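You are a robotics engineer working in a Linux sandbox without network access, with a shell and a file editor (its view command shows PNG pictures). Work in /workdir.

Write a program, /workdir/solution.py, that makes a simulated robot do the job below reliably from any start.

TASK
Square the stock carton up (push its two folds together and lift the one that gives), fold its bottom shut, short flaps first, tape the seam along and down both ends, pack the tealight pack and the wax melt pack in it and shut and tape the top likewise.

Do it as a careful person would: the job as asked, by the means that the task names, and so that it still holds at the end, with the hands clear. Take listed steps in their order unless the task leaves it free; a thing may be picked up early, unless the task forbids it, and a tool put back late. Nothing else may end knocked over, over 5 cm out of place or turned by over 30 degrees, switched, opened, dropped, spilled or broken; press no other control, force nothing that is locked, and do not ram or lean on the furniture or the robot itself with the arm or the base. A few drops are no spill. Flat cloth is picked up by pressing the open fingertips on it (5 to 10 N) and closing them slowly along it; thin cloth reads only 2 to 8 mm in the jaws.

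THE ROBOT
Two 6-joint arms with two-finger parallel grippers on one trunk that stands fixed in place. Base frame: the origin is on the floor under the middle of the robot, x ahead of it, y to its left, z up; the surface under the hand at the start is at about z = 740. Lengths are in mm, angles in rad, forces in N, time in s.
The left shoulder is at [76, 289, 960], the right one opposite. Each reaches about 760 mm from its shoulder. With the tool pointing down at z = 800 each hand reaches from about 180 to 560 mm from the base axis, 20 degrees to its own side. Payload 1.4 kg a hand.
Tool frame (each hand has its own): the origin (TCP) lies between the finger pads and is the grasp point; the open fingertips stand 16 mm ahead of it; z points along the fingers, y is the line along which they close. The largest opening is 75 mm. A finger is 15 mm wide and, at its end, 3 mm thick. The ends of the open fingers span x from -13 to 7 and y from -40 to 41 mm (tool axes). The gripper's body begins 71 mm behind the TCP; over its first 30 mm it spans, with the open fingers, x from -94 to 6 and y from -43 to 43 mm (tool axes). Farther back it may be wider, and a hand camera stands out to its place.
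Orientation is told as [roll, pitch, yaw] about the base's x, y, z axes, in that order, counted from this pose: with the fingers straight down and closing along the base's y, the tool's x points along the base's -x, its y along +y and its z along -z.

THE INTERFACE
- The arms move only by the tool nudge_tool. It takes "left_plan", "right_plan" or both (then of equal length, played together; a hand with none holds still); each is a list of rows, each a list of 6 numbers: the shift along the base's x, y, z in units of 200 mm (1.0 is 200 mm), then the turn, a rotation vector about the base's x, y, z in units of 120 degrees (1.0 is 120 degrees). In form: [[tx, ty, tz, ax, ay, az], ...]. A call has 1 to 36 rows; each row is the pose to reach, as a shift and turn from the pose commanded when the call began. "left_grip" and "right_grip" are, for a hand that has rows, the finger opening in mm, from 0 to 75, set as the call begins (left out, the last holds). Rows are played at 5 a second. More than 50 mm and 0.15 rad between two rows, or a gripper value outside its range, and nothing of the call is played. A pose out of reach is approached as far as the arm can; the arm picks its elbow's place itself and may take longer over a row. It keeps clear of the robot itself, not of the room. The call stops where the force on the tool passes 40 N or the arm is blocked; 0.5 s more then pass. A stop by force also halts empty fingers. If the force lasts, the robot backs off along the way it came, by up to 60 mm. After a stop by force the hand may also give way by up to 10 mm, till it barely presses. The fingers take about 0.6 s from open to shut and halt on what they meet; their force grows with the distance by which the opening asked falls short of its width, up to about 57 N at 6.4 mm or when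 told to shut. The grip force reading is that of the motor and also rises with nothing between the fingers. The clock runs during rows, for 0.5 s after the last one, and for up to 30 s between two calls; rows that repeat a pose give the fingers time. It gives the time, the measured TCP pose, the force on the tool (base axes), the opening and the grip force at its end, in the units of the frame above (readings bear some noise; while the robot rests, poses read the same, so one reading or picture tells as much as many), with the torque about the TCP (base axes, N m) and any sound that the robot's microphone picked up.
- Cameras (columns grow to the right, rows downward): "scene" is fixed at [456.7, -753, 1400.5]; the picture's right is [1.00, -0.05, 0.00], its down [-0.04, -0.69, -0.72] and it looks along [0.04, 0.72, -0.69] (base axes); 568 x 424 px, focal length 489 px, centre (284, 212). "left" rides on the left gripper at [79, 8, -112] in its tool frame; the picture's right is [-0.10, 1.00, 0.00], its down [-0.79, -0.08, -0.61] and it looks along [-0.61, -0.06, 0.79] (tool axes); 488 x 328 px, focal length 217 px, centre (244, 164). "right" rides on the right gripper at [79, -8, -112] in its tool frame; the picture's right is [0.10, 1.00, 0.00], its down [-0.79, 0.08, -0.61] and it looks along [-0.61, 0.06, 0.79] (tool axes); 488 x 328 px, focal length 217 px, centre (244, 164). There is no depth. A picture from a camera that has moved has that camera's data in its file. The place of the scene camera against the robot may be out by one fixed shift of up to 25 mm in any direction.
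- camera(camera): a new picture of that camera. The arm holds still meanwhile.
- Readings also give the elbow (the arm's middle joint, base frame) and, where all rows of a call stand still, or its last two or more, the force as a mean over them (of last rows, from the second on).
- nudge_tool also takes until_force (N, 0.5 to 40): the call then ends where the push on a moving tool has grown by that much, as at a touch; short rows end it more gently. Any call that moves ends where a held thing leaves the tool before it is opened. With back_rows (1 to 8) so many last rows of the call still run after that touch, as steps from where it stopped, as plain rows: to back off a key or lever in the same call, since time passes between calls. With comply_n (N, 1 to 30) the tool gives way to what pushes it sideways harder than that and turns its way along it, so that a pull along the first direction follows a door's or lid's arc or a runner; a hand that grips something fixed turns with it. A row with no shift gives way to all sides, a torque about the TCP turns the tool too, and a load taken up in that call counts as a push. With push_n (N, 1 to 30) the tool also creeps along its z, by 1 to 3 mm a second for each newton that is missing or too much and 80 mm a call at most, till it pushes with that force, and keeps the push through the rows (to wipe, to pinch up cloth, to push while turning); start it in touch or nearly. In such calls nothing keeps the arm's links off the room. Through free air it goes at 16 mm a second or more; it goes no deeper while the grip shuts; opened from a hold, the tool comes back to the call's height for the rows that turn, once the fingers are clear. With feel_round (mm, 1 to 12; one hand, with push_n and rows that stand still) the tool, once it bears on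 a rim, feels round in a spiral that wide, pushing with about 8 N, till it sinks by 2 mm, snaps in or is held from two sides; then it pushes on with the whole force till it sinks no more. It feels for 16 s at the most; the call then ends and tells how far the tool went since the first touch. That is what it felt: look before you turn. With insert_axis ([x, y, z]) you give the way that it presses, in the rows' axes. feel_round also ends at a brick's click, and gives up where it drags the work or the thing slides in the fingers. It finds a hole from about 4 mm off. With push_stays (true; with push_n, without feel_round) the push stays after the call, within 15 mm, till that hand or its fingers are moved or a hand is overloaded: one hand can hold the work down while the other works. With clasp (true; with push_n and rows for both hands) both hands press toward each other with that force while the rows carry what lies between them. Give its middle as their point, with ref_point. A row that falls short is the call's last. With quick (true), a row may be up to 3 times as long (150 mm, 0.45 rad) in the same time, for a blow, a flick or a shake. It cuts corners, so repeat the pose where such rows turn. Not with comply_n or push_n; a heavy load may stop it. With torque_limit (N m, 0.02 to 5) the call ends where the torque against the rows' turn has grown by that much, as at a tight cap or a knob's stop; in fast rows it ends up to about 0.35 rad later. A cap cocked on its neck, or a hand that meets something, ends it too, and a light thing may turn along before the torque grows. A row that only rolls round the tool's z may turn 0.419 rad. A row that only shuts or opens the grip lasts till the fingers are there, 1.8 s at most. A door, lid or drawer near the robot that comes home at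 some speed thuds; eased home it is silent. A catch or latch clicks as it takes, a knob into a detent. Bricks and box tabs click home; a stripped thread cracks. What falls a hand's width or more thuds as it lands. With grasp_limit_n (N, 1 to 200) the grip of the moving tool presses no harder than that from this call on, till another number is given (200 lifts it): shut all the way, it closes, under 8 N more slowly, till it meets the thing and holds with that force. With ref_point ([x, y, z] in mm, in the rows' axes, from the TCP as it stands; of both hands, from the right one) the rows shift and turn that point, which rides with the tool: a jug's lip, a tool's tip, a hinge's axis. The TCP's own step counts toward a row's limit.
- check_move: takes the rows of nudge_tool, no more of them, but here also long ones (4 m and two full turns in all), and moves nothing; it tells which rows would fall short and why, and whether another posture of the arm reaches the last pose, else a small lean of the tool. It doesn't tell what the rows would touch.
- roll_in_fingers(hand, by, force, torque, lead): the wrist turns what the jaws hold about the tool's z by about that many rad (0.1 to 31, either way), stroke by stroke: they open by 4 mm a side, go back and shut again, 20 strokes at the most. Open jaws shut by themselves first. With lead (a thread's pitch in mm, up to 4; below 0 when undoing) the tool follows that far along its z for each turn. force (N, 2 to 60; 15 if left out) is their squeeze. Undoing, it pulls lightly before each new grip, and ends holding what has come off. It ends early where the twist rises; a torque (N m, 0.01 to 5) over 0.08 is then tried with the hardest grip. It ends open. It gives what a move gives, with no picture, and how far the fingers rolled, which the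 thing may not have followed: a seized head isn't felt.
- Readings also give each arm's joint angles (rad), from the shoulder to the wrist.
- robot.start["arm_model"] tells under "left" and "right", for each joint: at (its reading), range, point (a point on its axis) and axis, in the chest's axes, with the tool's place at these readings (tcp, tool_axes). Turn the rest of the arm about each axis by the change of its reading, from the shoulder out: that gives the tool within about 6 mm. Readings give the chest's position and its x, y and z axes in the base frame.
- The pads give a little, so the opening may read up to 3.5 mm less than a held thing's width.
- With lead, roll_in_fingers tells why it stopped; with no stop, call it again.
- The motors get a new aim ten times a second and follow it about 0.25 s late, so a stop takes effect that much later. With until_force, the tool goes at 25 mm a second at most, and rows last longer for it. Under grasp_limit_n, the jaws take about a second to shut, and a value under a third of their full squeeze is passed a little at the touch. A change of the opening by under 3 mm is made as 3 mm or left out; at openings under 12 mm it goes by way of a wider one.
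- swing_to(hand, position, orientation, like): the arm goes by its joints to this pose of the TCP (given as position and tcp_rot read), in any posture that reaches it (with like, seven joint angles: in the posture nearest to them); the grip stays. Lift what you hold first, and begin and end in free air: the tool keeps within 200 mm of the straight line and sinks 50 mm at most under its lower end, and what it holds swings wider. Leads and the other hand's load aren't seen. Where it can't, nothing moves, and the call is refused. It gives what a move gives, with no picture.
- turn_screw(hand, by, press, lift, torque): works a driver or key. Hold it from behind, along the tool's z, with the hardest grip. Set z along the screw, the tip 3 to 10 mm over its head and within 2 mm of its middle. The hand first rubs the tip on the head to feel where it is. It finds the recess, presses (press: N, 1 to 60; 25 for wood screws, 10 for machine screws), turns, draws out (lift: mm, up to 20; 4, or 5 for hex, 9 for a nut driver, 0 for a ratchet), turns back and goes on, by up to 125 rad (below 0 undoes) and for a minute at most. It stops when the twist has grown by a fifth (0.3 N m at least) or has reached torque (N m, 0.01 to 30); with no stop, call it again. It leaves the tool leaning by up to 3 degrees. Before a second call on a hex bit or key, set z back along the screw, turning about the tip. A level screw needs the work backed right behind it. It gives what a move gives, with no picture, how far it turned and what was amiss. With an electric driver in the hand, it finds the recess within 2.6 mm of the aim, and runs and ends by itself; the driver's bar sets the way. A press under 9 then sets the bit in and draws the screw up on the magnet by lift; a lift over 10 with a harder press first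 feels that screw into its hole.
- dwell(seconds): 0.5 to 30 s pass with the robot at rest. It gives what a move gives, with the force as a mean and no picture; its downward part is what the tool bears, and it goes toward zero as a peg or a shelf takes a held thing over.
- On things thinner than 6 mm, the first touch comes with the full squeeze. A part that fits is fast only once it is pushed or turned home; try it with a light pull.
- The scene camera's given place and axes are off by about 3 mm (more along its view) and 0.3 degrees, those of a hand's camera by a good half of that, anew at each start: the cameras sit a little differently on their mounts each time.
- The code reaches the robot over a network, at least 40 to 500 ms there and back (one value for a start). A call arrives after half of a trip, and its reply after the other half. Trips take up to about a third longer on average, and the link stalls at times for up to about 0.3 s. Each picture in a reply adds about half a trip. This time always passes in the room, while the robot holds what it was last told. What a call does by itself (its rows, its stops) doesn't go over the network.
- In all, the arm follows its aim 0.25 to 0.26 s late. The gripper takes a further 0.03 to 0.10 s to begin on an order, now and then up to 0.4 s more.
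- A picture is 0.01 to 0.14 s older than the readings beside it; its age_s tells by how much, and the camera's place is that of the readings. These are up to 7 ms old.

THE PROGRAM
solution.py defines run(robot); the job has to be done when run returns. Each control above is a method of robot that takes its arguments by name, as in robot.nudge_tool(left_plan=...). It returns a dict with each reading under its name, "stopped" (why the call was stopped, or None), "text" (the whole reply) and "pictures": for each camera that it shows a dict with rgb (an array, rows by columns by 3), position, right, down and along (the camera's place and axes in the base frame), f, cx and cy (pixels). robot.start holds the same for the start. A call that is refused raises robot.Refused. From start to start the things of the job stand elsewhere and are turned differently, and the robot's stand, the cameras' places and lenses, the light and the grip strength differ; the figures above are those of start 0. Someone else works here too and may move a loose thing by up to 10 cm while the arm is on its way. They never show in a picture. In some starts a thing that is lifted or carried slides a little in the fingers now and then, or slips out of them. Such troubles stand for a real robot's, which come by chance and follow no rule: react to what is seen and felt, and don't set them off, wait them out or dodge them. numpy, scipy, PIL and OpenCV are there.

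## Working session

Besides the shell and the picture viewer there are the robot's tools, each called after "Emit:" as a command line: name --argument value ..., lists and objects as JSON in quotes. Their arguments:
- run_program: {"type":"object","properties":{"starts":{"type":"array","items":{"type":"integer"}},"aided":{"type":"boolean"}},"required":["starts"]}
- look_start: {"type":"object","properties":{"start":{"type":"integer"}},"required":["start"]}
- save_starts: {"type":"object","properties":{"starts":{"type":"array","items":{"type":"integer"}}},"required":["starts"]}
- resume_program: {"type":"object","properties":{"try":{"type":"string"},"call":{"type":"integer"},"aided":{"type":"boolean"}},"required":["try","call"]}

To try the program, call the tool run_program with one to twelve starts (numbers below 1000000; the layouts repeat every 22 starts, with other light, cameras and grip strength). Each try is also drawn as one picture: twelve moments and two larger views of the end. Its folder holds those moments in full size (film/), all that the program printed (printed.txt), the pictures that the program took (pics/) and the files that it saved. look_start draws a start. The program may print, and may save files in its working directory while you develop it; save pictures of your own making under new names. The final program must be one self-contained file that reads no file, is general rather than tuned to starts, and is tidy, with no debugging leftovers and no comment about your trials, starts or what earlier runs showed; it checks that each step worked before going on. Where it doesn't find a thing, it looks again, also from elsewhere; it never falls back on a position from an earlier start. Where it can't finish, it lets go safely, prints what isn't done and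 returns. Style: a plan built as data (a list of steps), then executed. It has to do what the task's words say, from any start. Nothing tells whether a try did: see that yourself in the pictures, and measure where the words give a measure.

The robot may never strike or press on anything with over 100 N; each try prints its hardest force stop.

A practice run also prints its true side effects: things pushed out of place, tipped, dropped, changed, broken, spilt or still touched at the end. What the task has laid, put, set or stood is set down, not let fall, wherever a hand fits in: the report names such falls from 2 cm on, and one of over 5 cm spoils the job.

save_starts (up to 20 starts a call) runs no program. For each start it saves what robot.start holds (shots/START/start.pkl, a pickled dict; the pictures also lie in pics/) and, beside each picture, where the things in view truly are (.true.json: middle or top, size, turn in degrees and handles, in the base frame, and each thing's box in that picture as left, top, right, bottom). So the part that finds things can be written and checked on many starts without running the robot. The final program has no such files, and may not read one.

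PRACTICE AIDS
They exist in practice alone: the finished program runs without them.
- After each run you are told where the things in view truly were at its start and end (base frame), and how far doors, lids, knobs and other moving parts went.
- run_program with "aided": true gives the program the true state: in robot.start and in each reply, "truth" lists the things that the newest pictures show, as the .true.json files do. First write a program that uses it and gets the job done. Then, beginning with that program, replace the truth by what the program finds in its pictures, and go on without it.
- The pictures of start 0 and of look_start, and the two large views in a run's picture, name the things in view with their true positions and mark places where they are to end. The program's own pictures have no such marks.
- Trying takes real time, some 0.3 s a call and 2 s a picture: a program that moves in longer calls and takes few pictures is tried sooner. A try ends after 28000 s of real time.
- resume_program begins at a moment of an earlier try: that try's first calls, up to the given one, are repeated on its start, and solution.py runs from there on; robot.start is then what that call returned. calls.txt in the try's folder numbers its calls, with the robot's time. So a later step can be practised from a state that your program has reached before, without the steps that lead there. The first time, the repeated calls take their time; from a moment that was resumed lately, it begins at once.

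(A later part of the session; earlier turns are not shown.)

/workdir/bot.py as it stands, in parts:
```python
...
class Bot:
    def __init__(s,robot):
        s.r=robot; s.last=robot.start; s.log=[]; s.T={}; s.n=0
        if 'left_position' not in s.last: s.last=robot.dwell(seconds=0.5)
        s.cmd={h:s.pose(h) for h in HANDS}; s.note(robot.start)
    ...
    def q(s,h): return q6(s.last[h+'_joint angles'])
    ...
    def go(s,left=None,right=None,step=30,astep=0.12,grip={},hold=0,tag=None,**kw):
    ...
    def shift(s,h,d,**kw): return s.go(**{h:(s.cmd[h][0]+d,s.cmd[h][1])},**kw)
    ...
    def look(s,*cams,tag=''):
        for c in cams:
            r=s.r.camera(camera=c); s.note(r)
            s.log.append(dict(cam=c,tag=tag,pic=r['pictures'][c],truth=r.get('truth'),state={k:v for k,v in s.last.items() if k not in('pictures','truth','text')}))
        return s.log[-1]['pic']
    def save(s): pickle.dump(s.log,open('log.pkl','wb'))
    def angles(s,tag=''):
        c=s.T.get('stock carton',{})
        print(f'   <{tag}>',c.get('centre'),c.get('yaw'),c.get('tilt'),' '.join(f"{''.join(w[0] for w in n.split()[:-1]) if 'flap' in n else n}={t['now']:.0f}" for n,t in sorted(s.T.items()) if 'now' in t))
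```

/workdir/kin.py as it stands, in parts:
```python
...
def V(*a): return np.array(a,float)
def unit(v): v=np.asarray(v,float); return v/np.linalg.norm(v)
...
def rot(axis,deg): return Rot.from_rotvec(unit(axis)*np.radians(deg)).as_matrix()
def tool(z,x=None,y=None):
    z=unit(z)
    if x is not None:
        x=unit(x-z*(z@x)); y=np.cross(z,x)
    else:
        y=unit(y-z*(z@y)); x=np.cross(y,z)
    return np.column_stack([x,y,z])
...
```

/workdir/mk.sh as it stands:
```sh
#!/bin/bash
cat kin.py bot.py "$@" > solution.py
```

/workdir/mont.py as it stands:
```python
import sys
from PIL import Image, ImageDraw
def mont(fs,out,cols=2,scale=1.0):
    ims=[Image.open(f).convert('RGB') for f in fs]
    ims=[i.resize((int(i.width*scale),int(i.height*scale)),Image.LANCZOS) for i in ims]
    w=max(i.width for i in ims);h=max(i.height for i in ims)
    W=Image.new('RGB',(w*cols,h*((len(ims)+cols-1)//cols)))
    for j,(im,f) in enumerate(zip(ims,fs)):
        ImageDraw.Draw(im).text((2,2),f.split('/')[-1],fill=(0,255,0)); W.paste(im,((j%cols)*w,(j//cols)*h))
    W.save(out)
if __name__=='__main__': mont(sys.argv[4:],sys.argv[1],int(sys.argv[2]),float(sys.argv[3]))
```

Emit:
run_program --starts '[0,4,10]' --aided true

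```text
start 0: the program ran to its end; ended at 127 s after 85 calls; force stops 0; side effects: none; picture: runs/004_start0/film.png
truly, at the start (base frame, mm): tealight pack middle [432.0, 136.0, 760.0], turned -108.0 degrees; stock carton inside top [443.0, -152.0, 823.0], turned -82.0 degrees; wax melt pack middle [639.0, 92.0, 758.0], turned 118.0 degrees; stock carton left bottom flap middle [396.0, -128.0, 748.0], turned to 0.0 degrees (shut 90.0, open 0.0); stock carton front bottom flap middle [396.0, -159.0, 742.0], turned to 0.0 degrees (shut 90.0, open 0.0); stock carton left wall middle [482.0, -116.0, 748.0], turned to 2.0 degrees (shut 90.0, open 0.0); stock carton back bottom flap middle [420.0, -317.0, 751.0], turned to 0.0 degrees (shut 90.0, open 0.0); stock carton right bottom flap middle [428.0, -346.0, 745.0], turned to -0.0 degrees (shut 90.0, open 0.0); stock carton back wall middle [510.0, -304.0, 751.0], turned to 178.0 degrees (shut 90.0, open 0.0); stock carton left top flap middle [569.0, -103.0, 748.0], turned to 0.0 degrees (shut 90.0, open 0.0); stock carton front top flap middle [577.0, -132.0, 742.0], turned to 0.0 degrees (shut 90.0, open 0.0); stock carton back top flap middle [600.0, -290.0, 751.0], turned to 0.0 degrees (shut 90.0, open 0.0); stock carton right top flap middle [601.0, -321.0, 745.0], turned to -0.0 degrees (shut 90.0, open 0.0); blue tape gun middle [502.0, -491.0, 769.0], turned 10.0 degrees
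truly, at the end (base frame, mm): tealight pack middle [432.0, 136.0, 760.0], turned -108.0 degrees; stock carton inside top [443.0, -152.0, 823.0], turned -82.0 degrees; wax melt pack middle [639.0, 92.0, 758.0], turned 118.0 degrees; stock carton right bottom flap middle [428.0, -346.0, 745.0], turned to -0.0 degrees (shut 90.0, open 0.0); stock carton back bottom flap middle [420.0, -317.0, 751.0], turned to 0.0 degrees (shut 90.0, open 0.0); blue tape gun middle [502.0, -491.0, 769.0], turned 10.0 degrees; stock carton back wall middle [510.0, -304.0, 751.0], turned to 178.0 degrees (shut 90.0, open 0.0); stock carton front bottom flap middle [396.0, -159.0, 742.0], turned to 0.0 degrees (shut 90.0, open 0.0); stock carton right top flap middle [601.0, -321.0, 745.0], turned to -0.0 degrees (shut 90.0, open 0.0); stock carton back top flap middle [600.0, -290.0, 751.0], turned to 0.0 degrees (shut 90.0, open 0.0); stock carton left bottom flap middle [396.0, -128.0, 748.0], turned to 0.0 degrees (shut 90.0, open 0.0)
truly, parts that move: stock carton left bottom flap turns from 90 (shut) to 0 (open) degrees: 0 at the start, 0 to 0 on the way, 0 at the end; stock carton front bottom flap turns from 90 (shut) to 0 (open) degrees: 0 at the start, 0 to 0 on the way, 0 at the end; stock carton left wall turns from 90 (shut) to 0 (open) degrees: 2 at the start, 2 to 2 on the way, 2 at the end; stock carton back bottom flap turns from 90 (shut) to 0 (open) degrees: 0 at the start, 0 to 0 on the way, 0 at the end; stock carton right bottom flap turns from 90 (shut) to 0 (open) degrees: -0 at the start, -0 to -0 on the way, -0 at the end; stock carton back wall turns from 90 (shut) to 0 (open) degrees: 178 at the start, 178 to 178 on the way, 178 at the end; stock carton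 left top flap turns from 90 (shut) to 0 (open) degrees: 0 at the start, 0 to 0 on the way, 0 at the end; stock carton front top flap turns from 90 (shut) to 0 (open) degrees: 0 at the start, 0 to 0 on the way, 0 at the end
331.3 755.6] e[ 3.8  1.3 35.6] F[ 0.3 -0.5  0.8] w0.0 | R [ 300.9 -477.4  994.8] e[ 0.9  2.6 -5.2] F[ 0.2 -0.1 -0.4] w75.0
     > stopped in row 8 (left hand): the force on the tool changed by as much as was asked; the commanded pose now lies on the row's line, as far along as the tool got
[press] t=108.8 | L [384.  331.4 755.5] e[0.2 0.1 2.9] F[0.  0.3 1.9] w0.0 | R [ 300.9 -477.4  994.8] e[ 0.9  2.6 -5.2] F[ 0.7  0.5 -0.5] w75.0
[press] t=110.2 | L [384.  331.6 755.3] e[0.2 0.3 5.7] F[-1.2 -0.1  3. ] w0.0 | R [ 300.9 -477.4  994.8] e[ 0.9  2.6 -5.2] F[-0.1  0.4 -0.4] w75.0
[press] t=111.5 | L [384.  331.7 755.2] e[0.2 0.4 8.6] F[-1.7  0.7  4.4] w0.0 | R [ 300.9 -477.4  994.8] e[ 0.9  2.6 -5.2] F[0.5 0.8 0.6] w75.0
[press] t=112.8 | L [383.8 331.4 754.8] e[ 0.   0.1 11.2] F[-2.3 -0.3  6.6] w0.0 | R [ 300.9 -477.4  994.8] e[ 0.9  2.6 -5.2] F[-0.8  1.  -0.1] w75.0
[press] t=114.0 | L [383.7 331.7 754.6] e[-0.1  0.4 14. ] F[-3.3 -1.6  9.2] w0.0 | R [ 300.9 -477.4  994.8] e[ 0.9  2.6 -5.2] F[-0.3  0.9 -0.4] w75.0
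[press] t=115.3 | L [383.8 331.5 754.3] e[ 0.   0.2 16.7] F[-4.8 -0.6 11.5] w0.0 | R [ 300.9 -477.4  994.8] e[ 0.9  2.6 -5.2] F[ 0.   1.1 -0.5] w75.0
[lift] t=116.6 | L [383.8 331.6 754.5] e[ 0.   0.3 13.9] F[-3.  -0.5  9.4] w0.0 | R [ 300.9 -477.4  994.8] e[ 0.9  2.6 -5.2] F[ 0.4 -0.4 -0.7] w75.0
[lift] t=117.9 | L [383.8 331.7 754.7] e[ 0.   0.4 11.1] F[-1.2 -0.6  8.5] w0.0 | R [ 300.9 -477.4  994.8] e[ 0.9  2.6 -5.2] F[ 0.4  1.1 -0.4] w75.0
[lift] t=119.3 | L [383.8 331.7 754.9] e[0.  0.4 8.3] F[-1.6 -0.8  6. ] w0.0 | R [ 300.9 -477.4  994.8] e[ 0.9  2.6 -5.2] F[ 0.1  0.1 -0.4] w75.0
[lift] t=120.5 | L [383.8 331.7 755. ] e[0.  0.4 5.4] F[-1.9 -0.9  3.9] w0.0 | R [ 300.9 -477.4  994.8] e[ 0.9  2.6 -5.2] F[-0.3 -0.4 -0.9] w75.0
[lift] t=121.8 | L [383.8 331.8 755.2] e[0.  0.5 2.6] F[ 1.6 -0.6  2.7] w0.0 | R [ 300.9 -477.4  994.8] e[ 0.9  2.6 -5.2] F[-0.2 -0.8  0.2] w75.0
[lift] t=123.1 | L [383.9 331.3 755.6] e[0.1 0.  0. ] F[-0.7 -0.2  1.6] w0.0 | R [ 300.9 -477.4  994.8] e[ 0.9  2.6 -5.2] F[-0.2  0.9 -0.2] w75.0
[lift] t=124.5 | L [383.7 331.3 755.8] e[-0.1  0.  -2.8] F[ 1.5  0.8 -0.3] w0.0 | R [ 300.9 -477.4  994.8] e[ 0.9  2.6 -5.2] F[0.1 0.2 0. ] w75.0
[lift] t=125.8 | L [381.5 331.  756.2] e[-2.3 -0.3 -5.4] F[ 1.6  0.8 -2.6] w0.0 | R [ 300.9 -477.4  994.8] e[ 0.9  2.6 -5.2] F[-0.8 -0.3  0.7] w75.0
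[up] t=127.2 | L [379.5 331.5 855. ] e[-4.3  0.2 -6.6] F[-1.5  0.2 -3. ] w0.0 | R [ 300.9 -477.4  994.8] e[ 0.9  2.6 -5.2] F[ 0.5 -0.3 -0.7] w75.0

start 4: the program crashed; ended at 0 s after 3 calls; force stops 0; side effects: none; picture: runs/004_start4/film.png
truly, at the start (base frame, mm): stock carton middle [501.0, -134.0, 742.0], turned -87.0 degrees; tealight pack middle [589.0, 176.0, 760.0], turned -163.0 degrees; stock carton inside top [457.0, -137.0, 823.0], turned -87.0 degrees; wax melt pack middle [741.0, 151.0, 758.0], turned 85.0 degrees; stock carton back bottom flap middle [419.0, -299.0, 751.0], turned to 0.0 degrees (shut 90.0, open 0.0); stock carton back wall middle [510.0, -294.0, 751.0], turned to 178.0 degrees (shut 90.0, open 0.0)
truly, at the end (base frame, mm): stock carton middle [501.0, -134.0, 742.0], turned -87.0 degrees; tealight pack middle [589.0, 176.0, 760.0], turned -163.0 degrees; stock carton inside top [457.0, -137.0, 823.0], turned -87.0 degrees; wax melt pack middle [741.0, 151.0, 758.0], turned 85.0 degrees; stock carton back bottom flap middle [419.0, -299.0, 751.0], turned to 0.0 degrees (shut 90.0, open 0.0); stock carton back wall middle [510.0, -294.0, 751.0], turned to 178.0 degrees (shut 90.0, open 0.0)
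truly, parts that move: stock carton back bottom flap turns from 90 (shut) to 0 (open) degrees: 0 at the start, 0 to 0 on the way, 0 at the end; stock carton back wall turns from 90 (shut) to 0 (open) degrees: 178 at the start, 178 to 178 on the way, 178 at the end
Traceback (most recent call last):
  File "solution.py", line 116, in run
    c=V(*T['back wall']['centre'])*0.6+V(*T['left wall']['centre'])*0.4
                                          ~^^^^^^^^^^^^^
KeyError: 'left wall'

start 10: the program ran to its end; ended at 124 s after 85 calls; force stops 0; side effects: none; picture: runs/004_start10/film.png
truly, at the start (base frame, mm): stock carton middle [497.0, -201.0, 742.0], turned -78.0 degrees; tealight pack middle [418.0, 133.0, 760.0], turned 67.0 degrees; stock carton inside top [453.0, -210.0, 823.0], turned -78.0 degrees; wax melt pack middle [519.0, 56.0, 758.0], turned 108.0 degrees; stock carton left bottom flap middle [405.0, -190.0, 748.0], turned to 0.0 degrees (shut 90.0, open 0.0); stock carton front bottom flap middle [407.0, -220.0, 742.0], turned to 0.0 degrees (shut 90.0, open 0.0); stock carton left wall middle [490.0, -172.0, 748.0], turned to 2.0 degrees (shut 90.0, open 0.0); stock carton back bottom flap middle [441.0, -377.0, 751.0], turned to 0.0 degrees (shut 90.0, open 0.0); stock carton left top flap middle [576.0, -153.0, 748.0], turned to 0.0 degrees (shut 90.0, open 0.0); stock carton back wall middle [530.0, -357.0, 751.0], turned to 178.0 degrees (shut 90.0, open 0.0); stock carton front top flap middle [586.0, -182.0, 742.0], turned to 0.0 degrees (shut 90.0, open 0.0); stock carton back top flap middle [619.0, -338.0, 751.0], turned to 0.0 degrees (shut 90.0, open 0.0)
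truly, at the end (base frame, mm): stock carton middle [497.0, -201.0, 742.0], turned -78.0 degrees; tealight pack middle [418.0, 133.0, 760.0], turned 67.0 degrees; stock carton inside top [453.0, -210.0, 823.0], turned -78.0 degrees; wax melt pack middle [519.0, 56.0, 758.0], turned 108.0 degrees; stock carton back bottom flap middle [441.0, -377.0, 751.0], turned to 0.0 degrees (shut 90.0, open 0.0); blue tape gun middle [502.0, -591.0, 769.0], turned 10.0 degrees; stock carton back wall middle [530.0, -357.0, 751.0], turned to 178.0 degrees (shut 90.0, open 0.0); stock carton front bottom flap middle [407.0, -220.0, 742.0], turned to 0.0 degrees (shut 90.0, open 0.0); stock carton left bottom flap middle [405.0, -190.0, 748.0], turned to 0.0 degrees (shut 90.0, open 0.0); stock carton back top flap middle [619.0, -338.0, 751.0], turned to 0.0 degrees (shut 90.0, open 0.0); stock carton left wall middle [490.0, -172.0, 748.0], turned to 2.0 degrees (shut 90.0, open 0.0)
truly, parts that move: stock carton left bottom flap turns from 90 (shut) to 0 (open) degrees: 0 at the start, 0 to 0 on the way, 0 at the end; stock carton front bottom flap turns from 90 (shut) to 0 (open) degrees: 0 at the start, 0 to 0 on the way, 0 at the end; stock carton left wall turns from 90 (shut) to 0 (open) degrees: 2 at the start, 2 to 2 on the way, 2 at the end; stock carton back bottom flap turns from 90 (shut) to 0 (open) degrees: 0 at the start, 0 to 0 on the way, 0 at the end; stock carton left top flap turns from 90 (shut) to 0 (open) degrees: 0 at the start, 0 to 0 on the way, 0 at the end; stock carton back wall turns from 90 (shut) to 0 (open) degrees: 178 at the start, 178 to 178 on the way, 178 at the end; stock carton front top flap turns from 90 (shut) to 0 (open) degrees: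 0 at the start, 0 to 0 on the way, 0 at the end; stock carton back top flap turns from 90 (shut) to 0 (open) degrees: 0 at the start, 0 to 0 on the way, 0 at the end
.7 329.9 755.5] e[ 2.7 -0.1 35.5] F[-2.3 -0.4  0.7] w0.0 | R [ 300.5 -477.5  999.7] e[ 0.5  2.5 -0.3] F[-1.2  0.3 -0.6] w75.0
     > stopped in row 8 (left hand): the force on the tool changed by as much as was asked; the commanded pose now lies on the row's line, as far along as the tool got
[press] t=104.7 | L [383.2 330.  755.4] e[0.5 0.1 2.9] F[ 2.  -0.4  1.3] w0.0 | R [ 300.5 -477.5  999.7] e[ 0.5  2.5 -0.3] F[-0.2 -0.3 -1. ] w75.0
[press] t=106.0 | L [383.2 330.  755.3] e[0.5 0.1 5.8] F[ 0.1 -1.2  3.4] w0.0 | R [ 300.5 -477.5  999.7] e[ 0.5  2.5 -0.3] F[ 0.  -0.6 -0.3] w75.0
[press] t=107.4 | L [383.2 330.2 755.2] e[0.5 0.3 8.7] F[0.7 0.5 3.8] w0.0 | R [ 300.5 -477.5  999.7] e[ 0.5  2.5 -0.3] F[ 0.3  0.6 -0.2] w75.0
[press] t=108.8 | L [383.2 330.2 755. ] e[ 0.5  0.3 11.5] F[-1.4 -0.8  6.1] w0.0 | R [ 300.5 -477.4  999.7] e[ 0.5  2.6 -0.3] F[ 0.1  0.9 -0.2] w75.0
[press] t=110.1 | L [383.1 330.3 754.9] e[ 0.4  0.4 14.4] F[ 0.7 -0.7  8.5] w0.0 | R [ 300.5 -477.4  999.7] e[ 0.5  2.6 -0.3] F[-0.1  0.6 -0.8] w75.0
[press] t=111.5 | L [383.1 330.3 754.7] e[ 0.4  0.4 17.2] F[-2.7 -1.1 11.4] w0.0 | R [ 300.5 -477.4  999.7] e[ 0.5  2.6 -0.3] F[-0.7  0.3 -0.2] w75.0
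[lift] t=112.8 | L [383.2 330.3 754.8] e[ 0.5  0.4 14.3] F[-0.7  0.3 10. ] w0.0 | R [ 300.5 -477.4  999.7] e[ 0.5  2.6 -0.3] F[-0.4 -0.3  0.2] w75.0
[lift] t=114.2 | L [383.2 330.3 754.9] e[ 0.5  0.4 11.4] F[-0.8 -0.4  8.5] w0.0 | R [ 300.5 -477.4  999.7] e[ 0.5  2.6 -0.3] F[-0.4  0.1  0.6] w75.0
[lift] t=115.5 | L [383.2 330.3 755. ] e[0.5 0.4 8.5] F[-0.1 -0.2  6.7] w0.0 | R [ 300.5 -477.4  999.7] e[ 0.5  2.6 -0.3] F[-0.5  0.5 -0.2] w75.0
[lift] t=116.9 | L [383.2 330.2 755.2] e[0.5 0.3 5.7] F[0.  0.1 5.6] w0.0 | R [ 300.5 -477.4  999.7] e[ 0.5  2.6 -0.3] F[-0.3  0.8  0.5] w75.0
[lift] t=118.2 | L [383.1 330.2 755.4] e[0.4 0.3 2.9] F[ 1.7 -0.6  3.4] w0.0 | R [ 300.5 -477.5  999.7] e[ 0.5  2.5 -0.3] F[-1.  -0.3 -0.1] w75.0
[lift] t=119.6 | L [383.1 330.2 755.5] e[0.4 0.3 0. ] F[2.5 0.4 1.5] w0.0 | R [ 300.5 -477.5  999.7] e[ 0.5  2.5 -0.3] F[-0.5  0.6  0.2] w75.0
[lift] t=121.0 | L [382.8 330.1 755.7] e[ 0.1  0.2 -2.8] F[ 2.3  0.2 -0.4] w0.0 | R [ 300.5 -477.5  999.7] e[ 0.5  2.5 -0.3] F[0.  0.9 0. ] w75.0
[lift] t=122.3 | L [380.8 330.  756.6] e[-1.9  0.1 -4.9] F[ 3.9  0.  -2.7] w0.0 | R [ 300.5 -477.5  999.7] e[ 0.5  2.5 -0.3] F[-0.5  0.  -0.6] w75.0
[up] t=123.9 | L [379.1 329.4 854.7] e[-3.6 -0.5 -6.8] F[-0.5 -0.3 -2.1] w0.0 | R [ 300.5 -477.4  999.7] e[ 0.5  2.6 -0.3] F[-1.2  0.1 -0.1] w75.0
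```

```bash
cd /workdir; cat > an.py <<'E'
import pickle,cv2,sys
from kin import *
from scipy.optimize import least_squares
from PIL import Image
np.set_printoptions(precision=2,suppress=True,linewidth=200)
def cam(p): return V(*p['position']),np.column_stack([p['right'],p['down'],p['along']])
def proj(p,P,C=None):
    c,R=C or cam(p); q=(np.atleast_2d(P)-c)@R
    return np.column_stack([p['cx']+p['f']*q[:,0]/q[:,2],p['cy']+p['f']*q[:,1]/q[:,2]])
def merged(log):
    T={}
    for e in log:
        for t in e['truth'] or []: T[t['name'].replace('stock carton ','')]=t
    return T
def sheet(ims,out,cols=3,s=1):
    h=max(i.shape[0] for i in ims);w=max(i.shape[1] for i in ims)
    W=np.zeros((h*((len(ims)+cols-1)//cols),w*cols,3),np.uint8)
    for j,i in enumerate(ims): W[(j//cols)*h:(j//cols)*h+i.shape[0],(j%cols)*w:(j%cols)*w+i.shape[1]]=i
    if s!=1: W=cv2.resize(W,None,fx=s,fy=s,interpolation=cv2.INTER_CUBIC if s>1 else cv2.INTER_AREA)
    Image.fromarray(W).save(out)
E
python3 - <<'E'
from an import *
log=pickle.load(open('runs/004_start0/log.pkl','rb')); T=merged(log)
bw=V(*T['back wall']['centre']); v=unit(V(*T['back top flap']['centre'])-V(*T['back bottom flap']['centre'])); u=np.cross(v,Z)
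o=bw-160*u; o[2]=740
pts=[(-110,-127,7),(50,-127,13),(50,-131,13),(270,-131,13),(270,131,13),(50,131,13),(50,127,13),(-110,127,7)]
P=np.array([o+a*u+b*v+c*Z for a,b,c in pts])
ims=[]
for e in log[3:]:
    if e['cam']=='scene': continue
    im=e['pic']['rgb'].copy(); cv2.polylines(im,[np.int32(proj(e['pic'],P)*16)],True,(0,255,0),1,cv2.LINE_AA,4); ims.append(im)
sheet(ims[0:6]+ims[14:20],'v/a.png',3)
E
```

```text
(no output)
```

View /workdir/v/a.png

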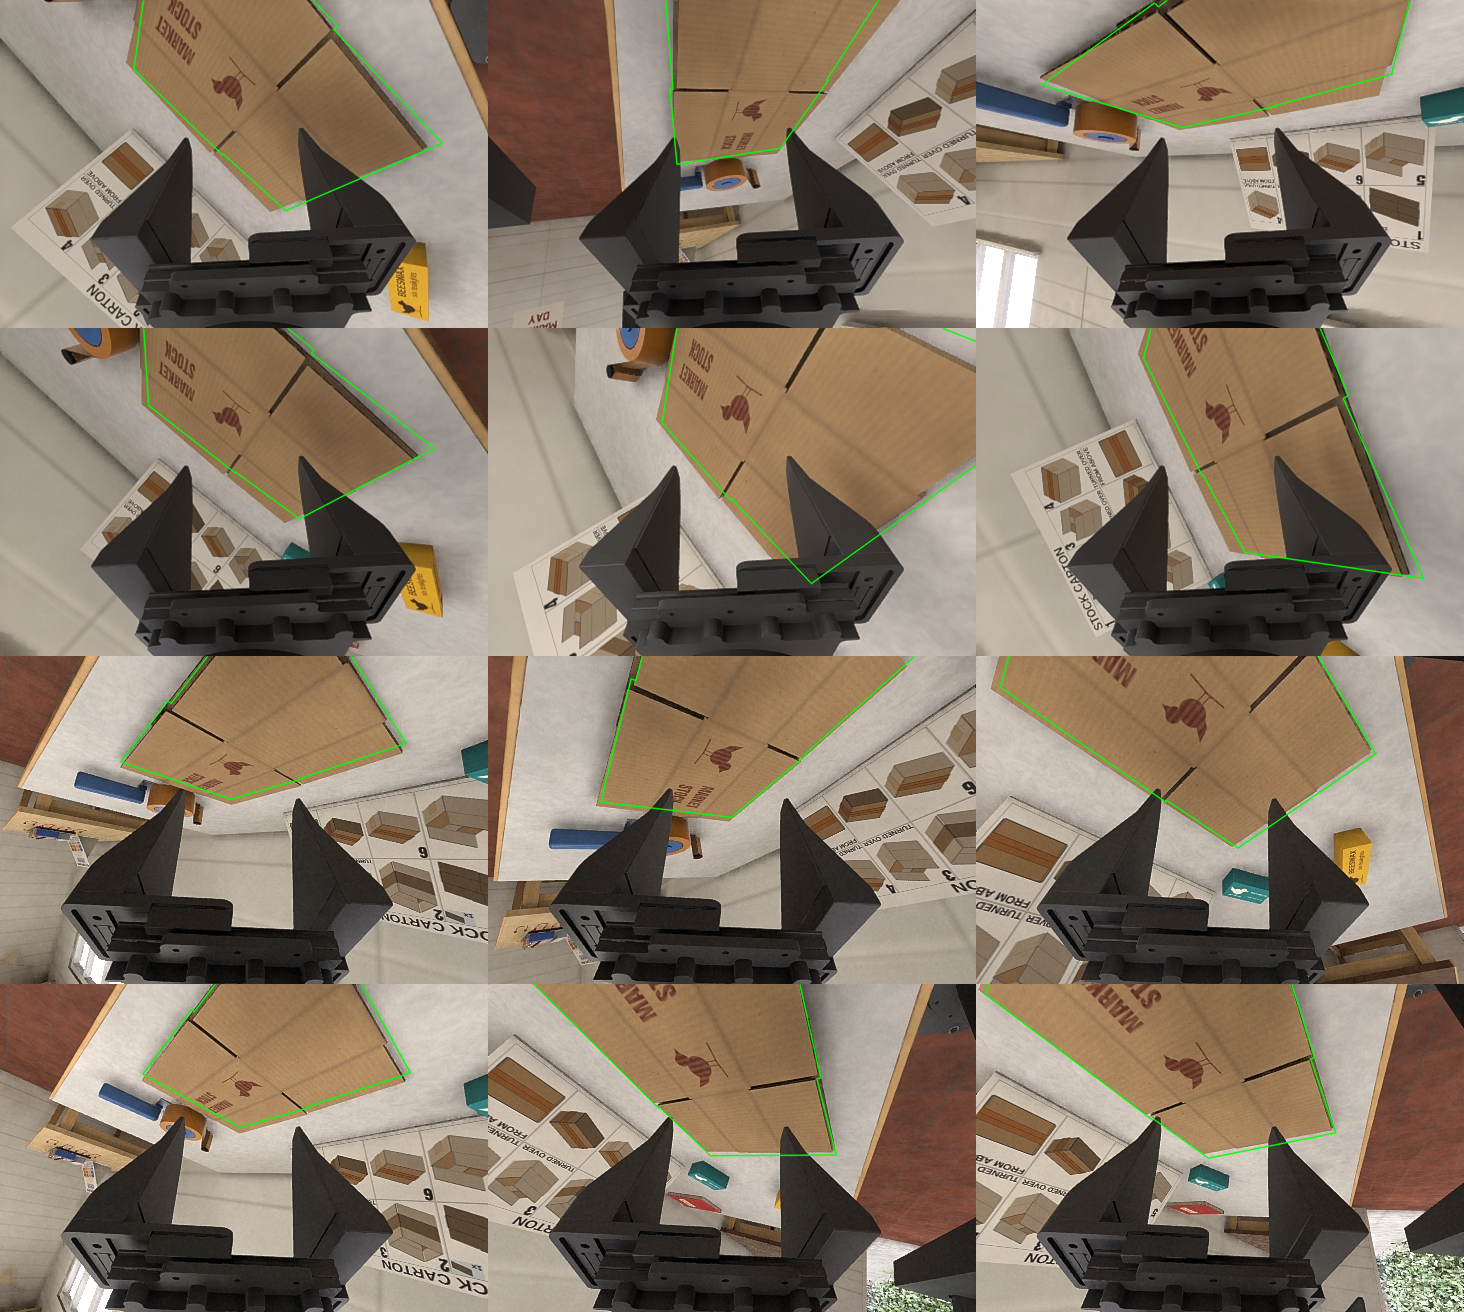

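```bash
cd /workdir; cat >> an.py <<'E'
import json
def load(path):
    p=json.load(open(path+'.json')); p['rgb']=np.array(Image.open(path+'.png').convert('RGB')); return p
def rectify(p,o,a,b,n=(400,300),s=0.5,C=None):
    i,j=np.meshgrid(np.arange(n[0])-n[0]/2,np.arange(n[1])-n[1]/2)
    P=o+i.reshape(-1,1)*s*a-j.reshape(-1,1)*s*b
    uv=(proj(p,P,C)-0.5).astype(np.float32).reshape(n[1],n[0],2)
    return cv2.remap(p['rgb'],uv[...,0],uv[...,1],cv2.INTER_CUBIC)
def grid(im,s,step=20):
    im=im.copy();h,w=im.shape[:2]
    for k in range(-20,21):
        x=int(w/2+k*step/s);y=int(h/2-k*step/s)
        for kk in range(-20,21): cv2.circle(im,(x,int(h/2-kk*step/s)),1,(255,0,0),-1)
        cv2.putText(im,str(k*step),(x-10,12),0,0.35,(255,0,0)); cv2.putText(im,str(k*step),(0,y+4),0,0.35,(255,0,0))
    return im
E
python3 - <<'E'
from an import *
a=rot(Z,10)@X;b=rot(Z,10)@Y
ims=[]
for f in ('006_right','012_right'):
    p=load('runs/003_start0/pics/'+f)
    ims.append(grid(rectify(p,V(502,-491,794),a,b,(900,420),0.4),0.4))
for i,y in ((4,-541),(1,-591),(16,-441),(11,-591)):
    p=pickle.load(open(f'shots/{i}/start.pkl','rb'))['pictures']['scene']
    ims.append(grid(rectify(p,V(502,y,794),a,b,(900,420),0.4),0.4))
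sheet(ims,'v/a.png',2)
E
```

```text
(no output)
```

View /workdir/v/a.png

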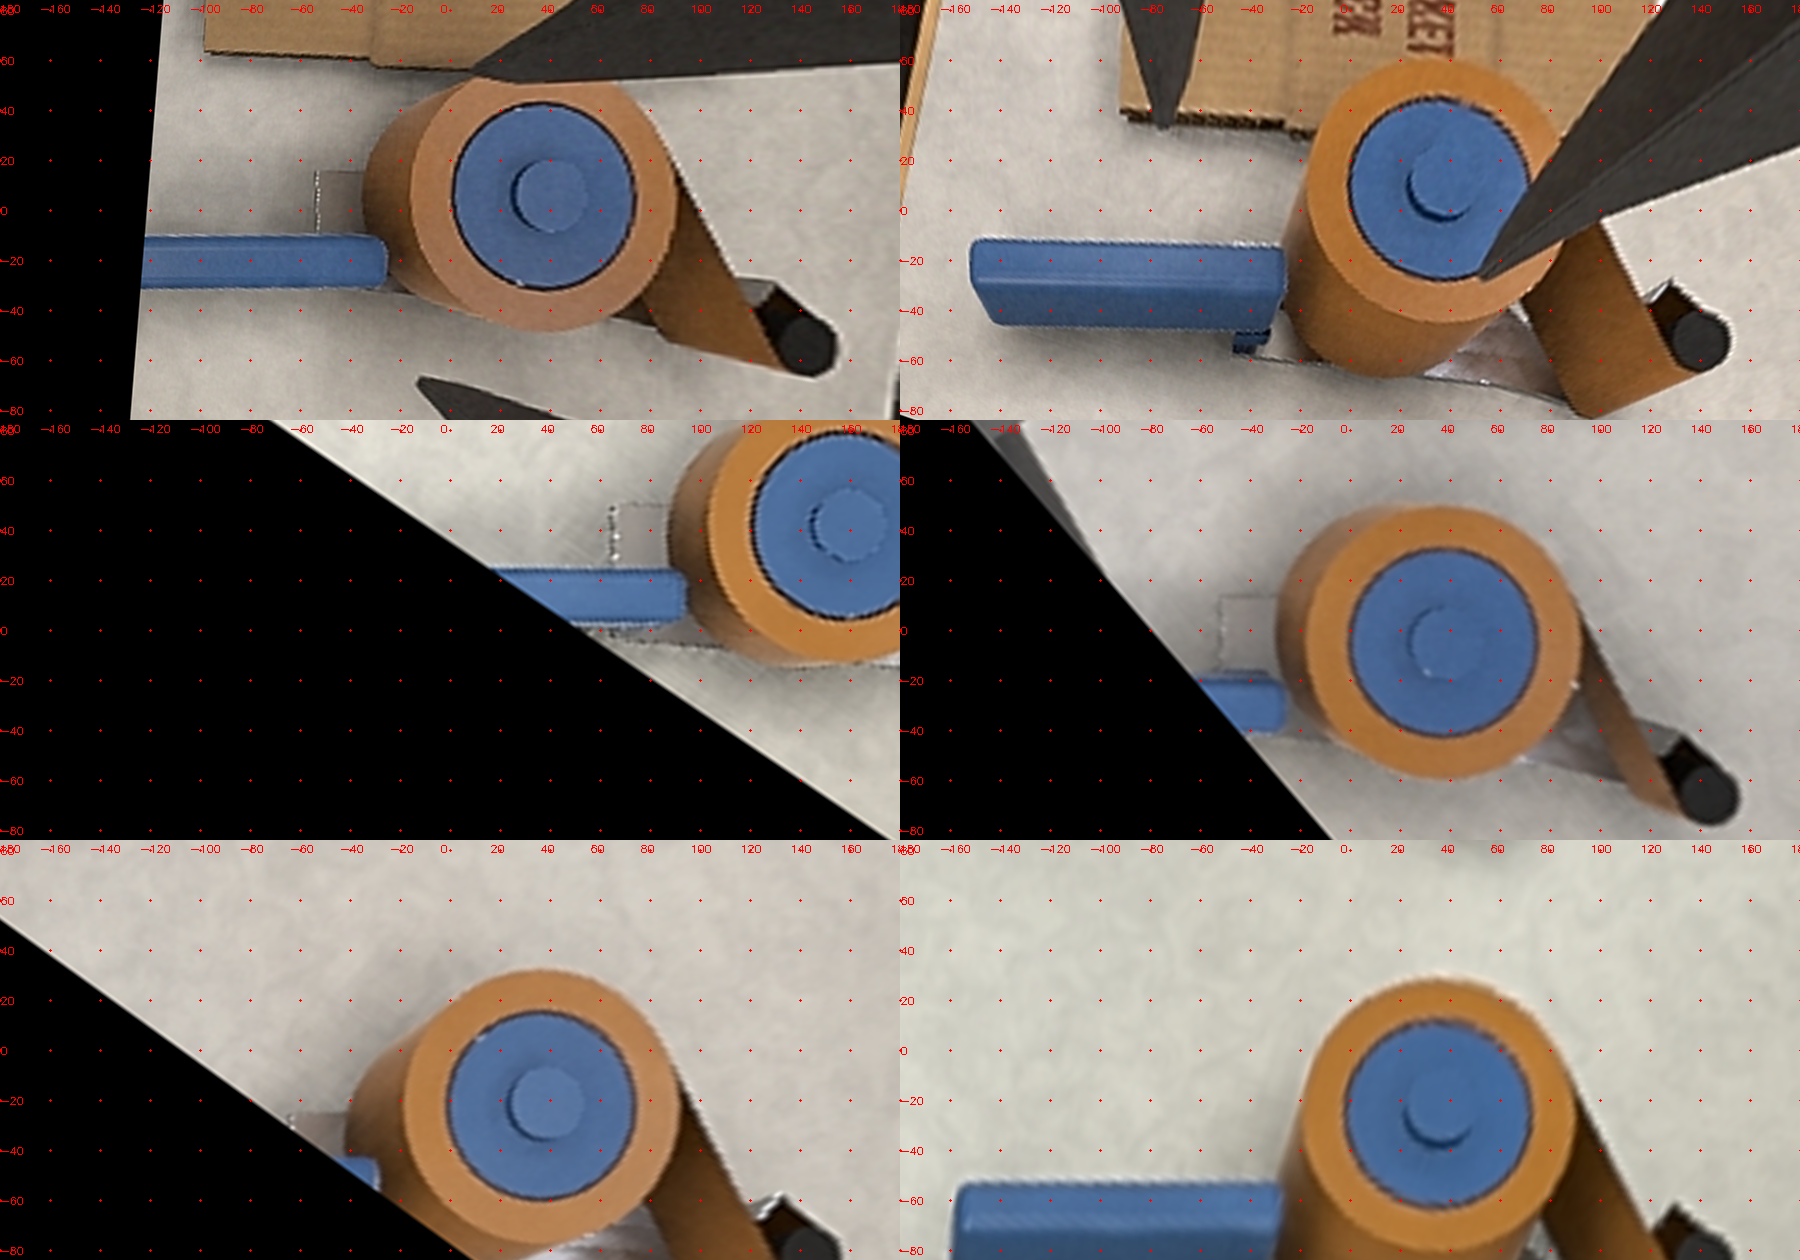

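```bash
cd /workdir
python3 - <<'E'
import re
s=open('/workdir/bot.py').read()
s=s.replace("np.set_printoptions","_out=open('out.txt','w')\ndef print(*a): _out.write(' '.join(str(x) for x in a)+'\\n'); _out.flush()\nnp.set_printoptions")
s+='''    def flat(s):
        T=s.T; bw=V(*T['back wall']['centre']); v=unit(V(*T['back top flap']['centre'])-V(*T['back bottom flap']['centre'])); u=np.cross(v,Z)
        o=bw-160*u; o[2]=740; return o,u,v
def at(tip,R,off=(0,0,16)): return tip-R@V(*off),R
'''
open('/workdir/bot.py','w').write(s)
E
cat > e2.py <<'E'
def run(robot):
    b=Bot(robot); b.look('scene','left','right')
    o,u,v=b.flat()
    RL=tool(u*np.sin(.8)-Z*np.cos(.8),x=-v)
    RR=tool(-u*np.sin(.55)-Z*np.cos(.55),x=-u)
    pl=o-110*u; pr=o+270*u
    offR=(5,0,16)
    b.go(left=at(pl-25*u+100*Z,RL),right=at(pr+20*u+120*Z,RR,offR),grip={'left':0,'right':60},tag='above')
    b.go(left=at(pl-20*u+3*Z,RL),right=at(pr+15*u+6*Z,RR,offR),tag='down',step=15)
    b.look('scene','left','right')
    b.go(left=at(pl-2*u+3*Z,RL),right=at(pr-10*u+6*Z,RR,offR),tag='push',step=4,hold=2)
    b.look('scene'); b.angles()
    hinge=o+110*u+3*Z
    for a in (8,15,25,40,60,80,90,100,110):
        r=150 if a<30 else 145
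        p=hinge+r*(np.cos(np.radians(a))*u+np.sin(np.radians(a))*Z)
        b.go(right=at(p,RR,offR),tag=f'a{a}',step=6,hold=2); b.look('scene'); b.angles()
    for a in (100,90,75):
        p=hinge+145*(np.cos(np.radians(a))*u+np.sin(np.radians(a))*Z)
        b.go(right=at(p,RR,offR),tag=f'a{a}',step=6,hold=2); b.look('scene'); b.angles()
    b.shift('right',100*u+50*Z,step=10,tag='away');b.look('scene','right'); b.angles()
    robot.dwell(seconds=10);b.look('scene'); b.angles()
    b.save()
E
./mk.sh e2.py
cat > last.sh <<'E'
#!/bin/bash
d=$(ls -d /workdir/runs/*_start${1:-*} | sort | tail -1); echo $d; cat $d/out.txt
E
chmod +x last.sh
```

```text
(no output)
```

Emit:
run_program --starts '[11]' --aided true

```text
start 11: the program ran to its end; ended at 48 s after 39 calls; force stops 0; side effects: none; picture: runs/005_start11/film.png
truly, at the start (base frame, mm): tealight pack middle [363.0, 115.0, 760.0], turned 99.0 degrees; stock carton inside top [494.0, -140.0, 823.0], turned -113.0 degrees; wax melt pack middle [600.0, 87.0, 758.0], turned -24.0 degrees; stock carton back bottom flap middle [389.0, -269.0, 751.0], turned to 0.0 degrees (shut 90.0, open 0.0); stock carton right bottom flap middle [381.0, -299.0, 745.0], turned to -0.0 degrees (shut 90.0, open 0.0); stock carton back wall middle [473.0, -305.0, 751.0], turned to 178.0 degrees (shut 90.0, open 0.0); stock carton right wall middle [462.0, -333.0, 745.0], turned to 2.0 degrees (shut 90.0, open 0.0); stock carton front bottom flap middle [451.0, -122.0, 742.0], turned to 0.0 degrees (shut 90.0, open 0.0); stock carton left bottom flap middle [466.0, -96.0, 748.0], turned to 0.0 degrees (shut 90.0, open 0.0); stock carton back top flap middle [558.0, -340.0, 751.0], turned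 to 0.0 degrees (shut 90.0, open 0.0); stock carton right top flap middle [542.0, -366.0, 745.0], turned to -0.0 degrees (shut 90.0, open 0.0); stock carton left wall middle [547.0, -129.0, 748.0], turned to 2.0 degrees (shut 90.0, open 0.0); stock carton front top flap middle [619.0, -192.0, 742.0], turned to 0.0 degrees (shut 90.0, open 0.0); stock carton left top flap middle [627.0, -163.0, 748.0], turned to 0.0 degrees (shut 90.0, open 0.0)
truly, at the end (base frame, mm): tealight pack middle [363.0, 115.0, 760.0], turned 99.0 degrees; stock carton inside top [494.0, -140.0, 823.0], turned -113.0 degrees; wax melt pack middle [600.0, 87.0, 758.0], turned -24.0 degrees; stock carton left bottom flap middle [466.0, -96.0, 748.0], turned to 0.0 degrees (shut 90.0, open 0.0); stock carton front bottom flap middle [451.0, -122.0, 742.0], turned to 0.0 degrees (shut 90.0, open 0.0); stock carton left wall middle [547.0, -129.0, 748.0], turned to 2.0 degrees (shut 90.0, open 0.0); stock carton back bottom flap middle [389.0, -269.0, 751.0], turned to 0.0 degrees (shut 90.0, open 0.0); stock carton right bottom flap middle [381.0, -299.0, 745.0], turned to -0.0 degrees (shut 90.0, open 0.0); stock carton back wall middle [473.0, -305.0, 751.0], turned to 178.0 degrees (shut 90.0, open 0.0); stock carton right wall middle [462.0, -333.0, 745.0], turned to 2.0 degrees (shut 90.0, open 0.0); stock carton left top flap middle [627.0, -163.0, 748.0], turned to 0.0 degrees (shut 90.0, open 0.0); stock carton back top flap middle [558.0, -340.0, 751.0], turned to 0.0 degrees (shut 90.0, open 0.0); stock carton right top flap middle [542.0, -366.0, 745.0], turned to -0.0 degrees (shut 90.0, open 0.0); stock carton front top flap middle [619.0, -192.0, 742.0], turned to 0.0 degrees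 (shut 90.0, open 0.0); blue tape gun middle [502.0, -641.0, 769.0], turned 10.0 degrees
truly, parts that move: stock carton back bottom flap turns from 90 (shut) to 0 (open) degrees: 0 at the start, 0 to 0 on the way, 0 at the end; stock carton right bottom flap turns from 90 (shut) to 0 (open) degrees: -0 at the start, -0 to -0 on the way, -0 at the end; stock carton back wall turns from 90 (shut) to 0 (open) degrees: 178 at the start, 178 to 178 on the way, 178 at the end; stock carton right wall turns from 90 (shut) to 0 (open) degrees: 2 at the start, 2 to 2 on the way, 2 at the end; stock carton front bottom flap turns from 90 (shut) to 0 (open) degrees: 0 at the start, 0 to 0 on the way, 0 at the end; stock carton left bottom flap turns from 90 (shut) to 0 (open) degrees: 0 at the start, 0 to 0 on the way, 0 at the end; stock carton back top flap turns from 90 (shut) to 0 (open) degrees: 0 at the start, 0 to 0 on the way, 0 at the end; stock carton right top flap turns from 90 (shut) to 0 (open) degrees: -0 at the start, -0 to -0 on the way, -0 at the end
```

```bash
cd /workdir; ./last.sh; cat > sh.py <<'E'
import sys,glob
from an import *
d=sorted(glob.glob('/workdir/runs/*_start'+(sys.argv[4] if len(sys.argv)>4 else '*')))[-1]
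fs=sorted(glob.glob(d+'/pics/*.png'))
sel=sys.argv[1]
if ':' in sel or ',' in sel or sel.lstrip('-').isdigit():
    fs=eval('fs['+sel+']') if ':' in sel else [fs[int(i)] for i in sel.split(',') if i]
else: fs=[f for f in fs if sel in f.split('/')[-1]]
ims=[]
for f in fs:
    im=np.array(Image.open(f).convert('RGB')); cv2.putText(im,f.split('/')[-1][:-4],(2,14),0,0.55,(0,255,0),1); ims.append(im)
sheet(ims,'/workdir/v/a.png',int(sys.argv[2]),float(sys.argv[3])); print(len(fs))
E
python3 sh.py 6:22 4 0.8
```

```text
/workdir/runs/005_start11
  !! out of reach left 8 of 17 9 [0.4, 1.27, 0.24, 1.58, 1.1, 0.19] [0.36, 1.45, 0.24, 1.5, 0.77, -0.06]
[above] t=2.8 | L [478.5  33.4 901.9] e[-113.2   55.8   50.8] F[-11.2   4.1  -1.9] w0.0 | R [ 382.7 -358.   905.6] e[-35.1  78.5  34.6] F[-4.5  1.8 -0.1] w60.0
     > left hand out of reach, approached as far as the arm can: row 10 (row 10: joint 4 at its end (1 is at the shoulder); short by 10.0 mm and 0.035 rad)
  !! out of reach left 8 of 8 0 [0.36, 1.46, 0.24, 1.48, 0.77, -0.06] [0.36, 1.6, 0.24, 1.34, 0.77, -0.05]
[down] t=5.0 | L [469.8  27.1 809.7] e[-120.    54.2   55.6] F[ 0.3 -0.8  1.4] w0.0 | R [ 388.7 -358.9  795.6] e[-31.   73.   38.6] F[-0.3 -1.4  2.1] w60.0
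  !! out of reach left 9 of 9 0 [0.37, 1.6, 0.24, 1.34, 0.77, -0.04] [0.39, 1.6, 0.24, 1.31, 0.77, -0.01]
[push] t=7.6 | L [462.   17.  801.5] e[-120.8   60.6   47.4] F[ 4.1 -1.8  0.6] w0.0 | R [ 398.5 -336.2  793.7] e[-30.9  72.6  36.7] F[-0.8 -0.8  1.6] w60.0
   <> None None None bb=0 bt=0 back wall=178 fb=0 ft=0 lb=0 lt=0 left wall=2 rb=-0 rt=-0 right wall=2
[a8] t=9.3 | L [462.   17.  801.5] e[-120.8   60.6   47.4] F[ 4.1 -1.8  0.2] w0.0 | R [ 393.9 -333.3  802.8] e[-36.   74.2  27.9] F[-0.1 -0.6 -2. ] w60.0
   <> None None None bb=0 bt=0 back wall=178 fb=0 ft=0 lb=0 lt=0 left wall=2 rb=-0 rt=-0 right wall=2
[a15] t=11.2 | L [462.   17.  801.5] e[-120.8   60.6   47.4] F[ 4.  -1.   0.9] w0.0 | R [ 395.1 -330.4  819.9] e[-36.3  73.7  27.1] F[-0.7 -0.6 -2.3] w60.0
   <> None None None bb=0 bt=0 back wall=178 fb=0 ft=0 lb=0 lt=0 left wall=2 rb=-0 rt=-0 right wall=2
[a25] t=13.2 | L [462.   17.  801.5] e[-120.8   60.6   47.4] F[ 4.6 -0.7 -0.6] w0.0 | R [ 399.3 -322.5  843.7] e[-35.5  73.4  26.3] F[ 0.2 -0.8 -2.7] w60.0
   <> None None None bb=0 bt=0 back wall=178 fb=0 ft=0 lb=0 lt=0 left wall=2 rb=-0 rt=-0 right wall=2
[a40] t=15.7 | L [462.   17.  801.5] e[-120.8   60.6   47.4] F[ 3.8 -0.1  1.4] w0.0 | R [ 409.9 -299.8  873.4] e[-34.6  73.1  26.2] F[-0.5  0.3 -2.5] w60.0
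   <> None None None bb=0 bt=0 back wall=178 fb=0 ft=0 lb=0 lt=0 left wall=2 rb=-0 rt=-0 right wall=2
[a60] t=18.5 | L [462.   17.  801.5] e[-120.8   60.6   47.4] F[ 5.1 -0.9  0.3] w0.0 | R [ 425.1 -264.1  905. ] e[-34.3  73.3  25.4] F[ 0.1 -1.2 -2.5] w60.0
   <> None None None bb=0 bt=0 back wall=178 fb=0 ft=0 lb=0 lt=0 left wall=2 rb=-0 rt=-0 right wall=2
[a80] t=21.4 | L [462.   17.  801.5] e[-120.8   60.6   47.4] F[ 4.5 -1.2  1.2] w0.0 | R [ 445.3 -222.1  930.9] e[-32.4  71.7  34.1] F[-5.8  0.8 -0.6] w60.0
   <> None None None bb=0 bt=0 back wall=178 fb=0 ft=0 lb=0 lt=0 left wall=2 rb=-0 rt=-0 right wall=2
[a90] t=23.5 | L [462.   17.  801.5] e[-120.8   60.6   47.4] F[ 4.3 -0.7  0.4] w0.0 | R [ 454.9 -198.   933.8] e[-32.6  72.5  34.8] F[-6.3 -1.2 -0.3] w60.0
   <> None None None bb=0 bt=0 back wall=178 fb=0 ft=0 lb=0 lt=0 left wall=2 rb=-0 rt=-0 right wall=2
[a100] t=25.5 | L [462.   17.  801.5] e[-120.8   60.6   47.4] F[ 4.5 -0.9  0.8] w0.0 | R [ 462.  -175.4  931.5] e[-35.2  71.9  34.7] F[-5.3 -0.8 -0.7] w60.0
   <> None None None bb=0 bt=0 back wall=178 fb=0 ft=0 lb=0 lt=0 left wall=2 rb=-0 rt=-0 right wall=2
[a110] t=27.6 | L [462.   17.  801.5] e[-120.8   60.6   47.4] F[ 3.8 -2.2  1.2] w0.0 | R [ 472.1 -153.6  925.8] e[-34.6  71.2  35.5] F[-5.9 -0.1 -0.8] w60.0
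   <> None None None bb=0 bt=0 back wall=178 fb=0 ft=0 lb=0 lt=0 left wall=2 rb=-0 rt=-0 right wall=2
[a100] t=29.6 | L [462.   16.9 801.5] e[-120.8   60.5   47.4] F[ 4.5 -0.7  0.7] w0.0 | R [ 469.2 -170.9  924.7] e[-28.   76.4  27.9] F[5.9 2.  0.7] w60.0
   <> None None None bb=0 bt=0 back wall=178 fb=0 ft=0 lb=0 lt=0 left wall=2 rb=-0 rt=-0 right wall=2
[a90] t=31.7 | L [462.   16.9 801.5] e[-120.8   60.5   47.4] F[ 4.7 -1.4  0.3] w0.0 | R [ 458.2 -193.3  928.2] e[-29.3  77.2  29.2] F[ 5.4 -0.1  0. ] w60.0
   <> None None None bb=0 bt=0 back wall=178 fb=0 ft=0 lb=0 lt=0 left wall=2 rb=-0 rt=-0 right wall=2
[a75] t=34.2 | L [462.   16.9 801.5] e[-120.8   60.5   47.4] F[ 4.6 -0.1  0.6] w0.0 | R [ 443.1 -228.6  924.2] e[-29.8  76.5  30.1] F[4.9 0.  0. ] w60.0
   <> None None None bb=0 bt=0 back wall=178 fb=0 ft=0 lb=0 lt=0 left wall=2 rb=-0 rt=-0 right wall=2
[away] t=37.3 | L [462.   16.9 801.5] e[-120.8   60.5   47.4] F[3.3 0.  0.4] w0.0 | R [ 401.9 -318.7  973.4] e[-32.3  78.6  29.3] F[ 4.5 -0.4 -0.9] w60.0
   <> None None None bb=0 bt=0 back wall=178 fb=0 ft=0 lb=0 lt=0 left wall=2 rb=-0 rt=-0 right wall=2
   <> None None None bb=0 bt=0 back wall=178 fb=0 ft=0 lb=0 lt=0 left wall=2 rb=-0 rt=-0 right wall=2
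16
```

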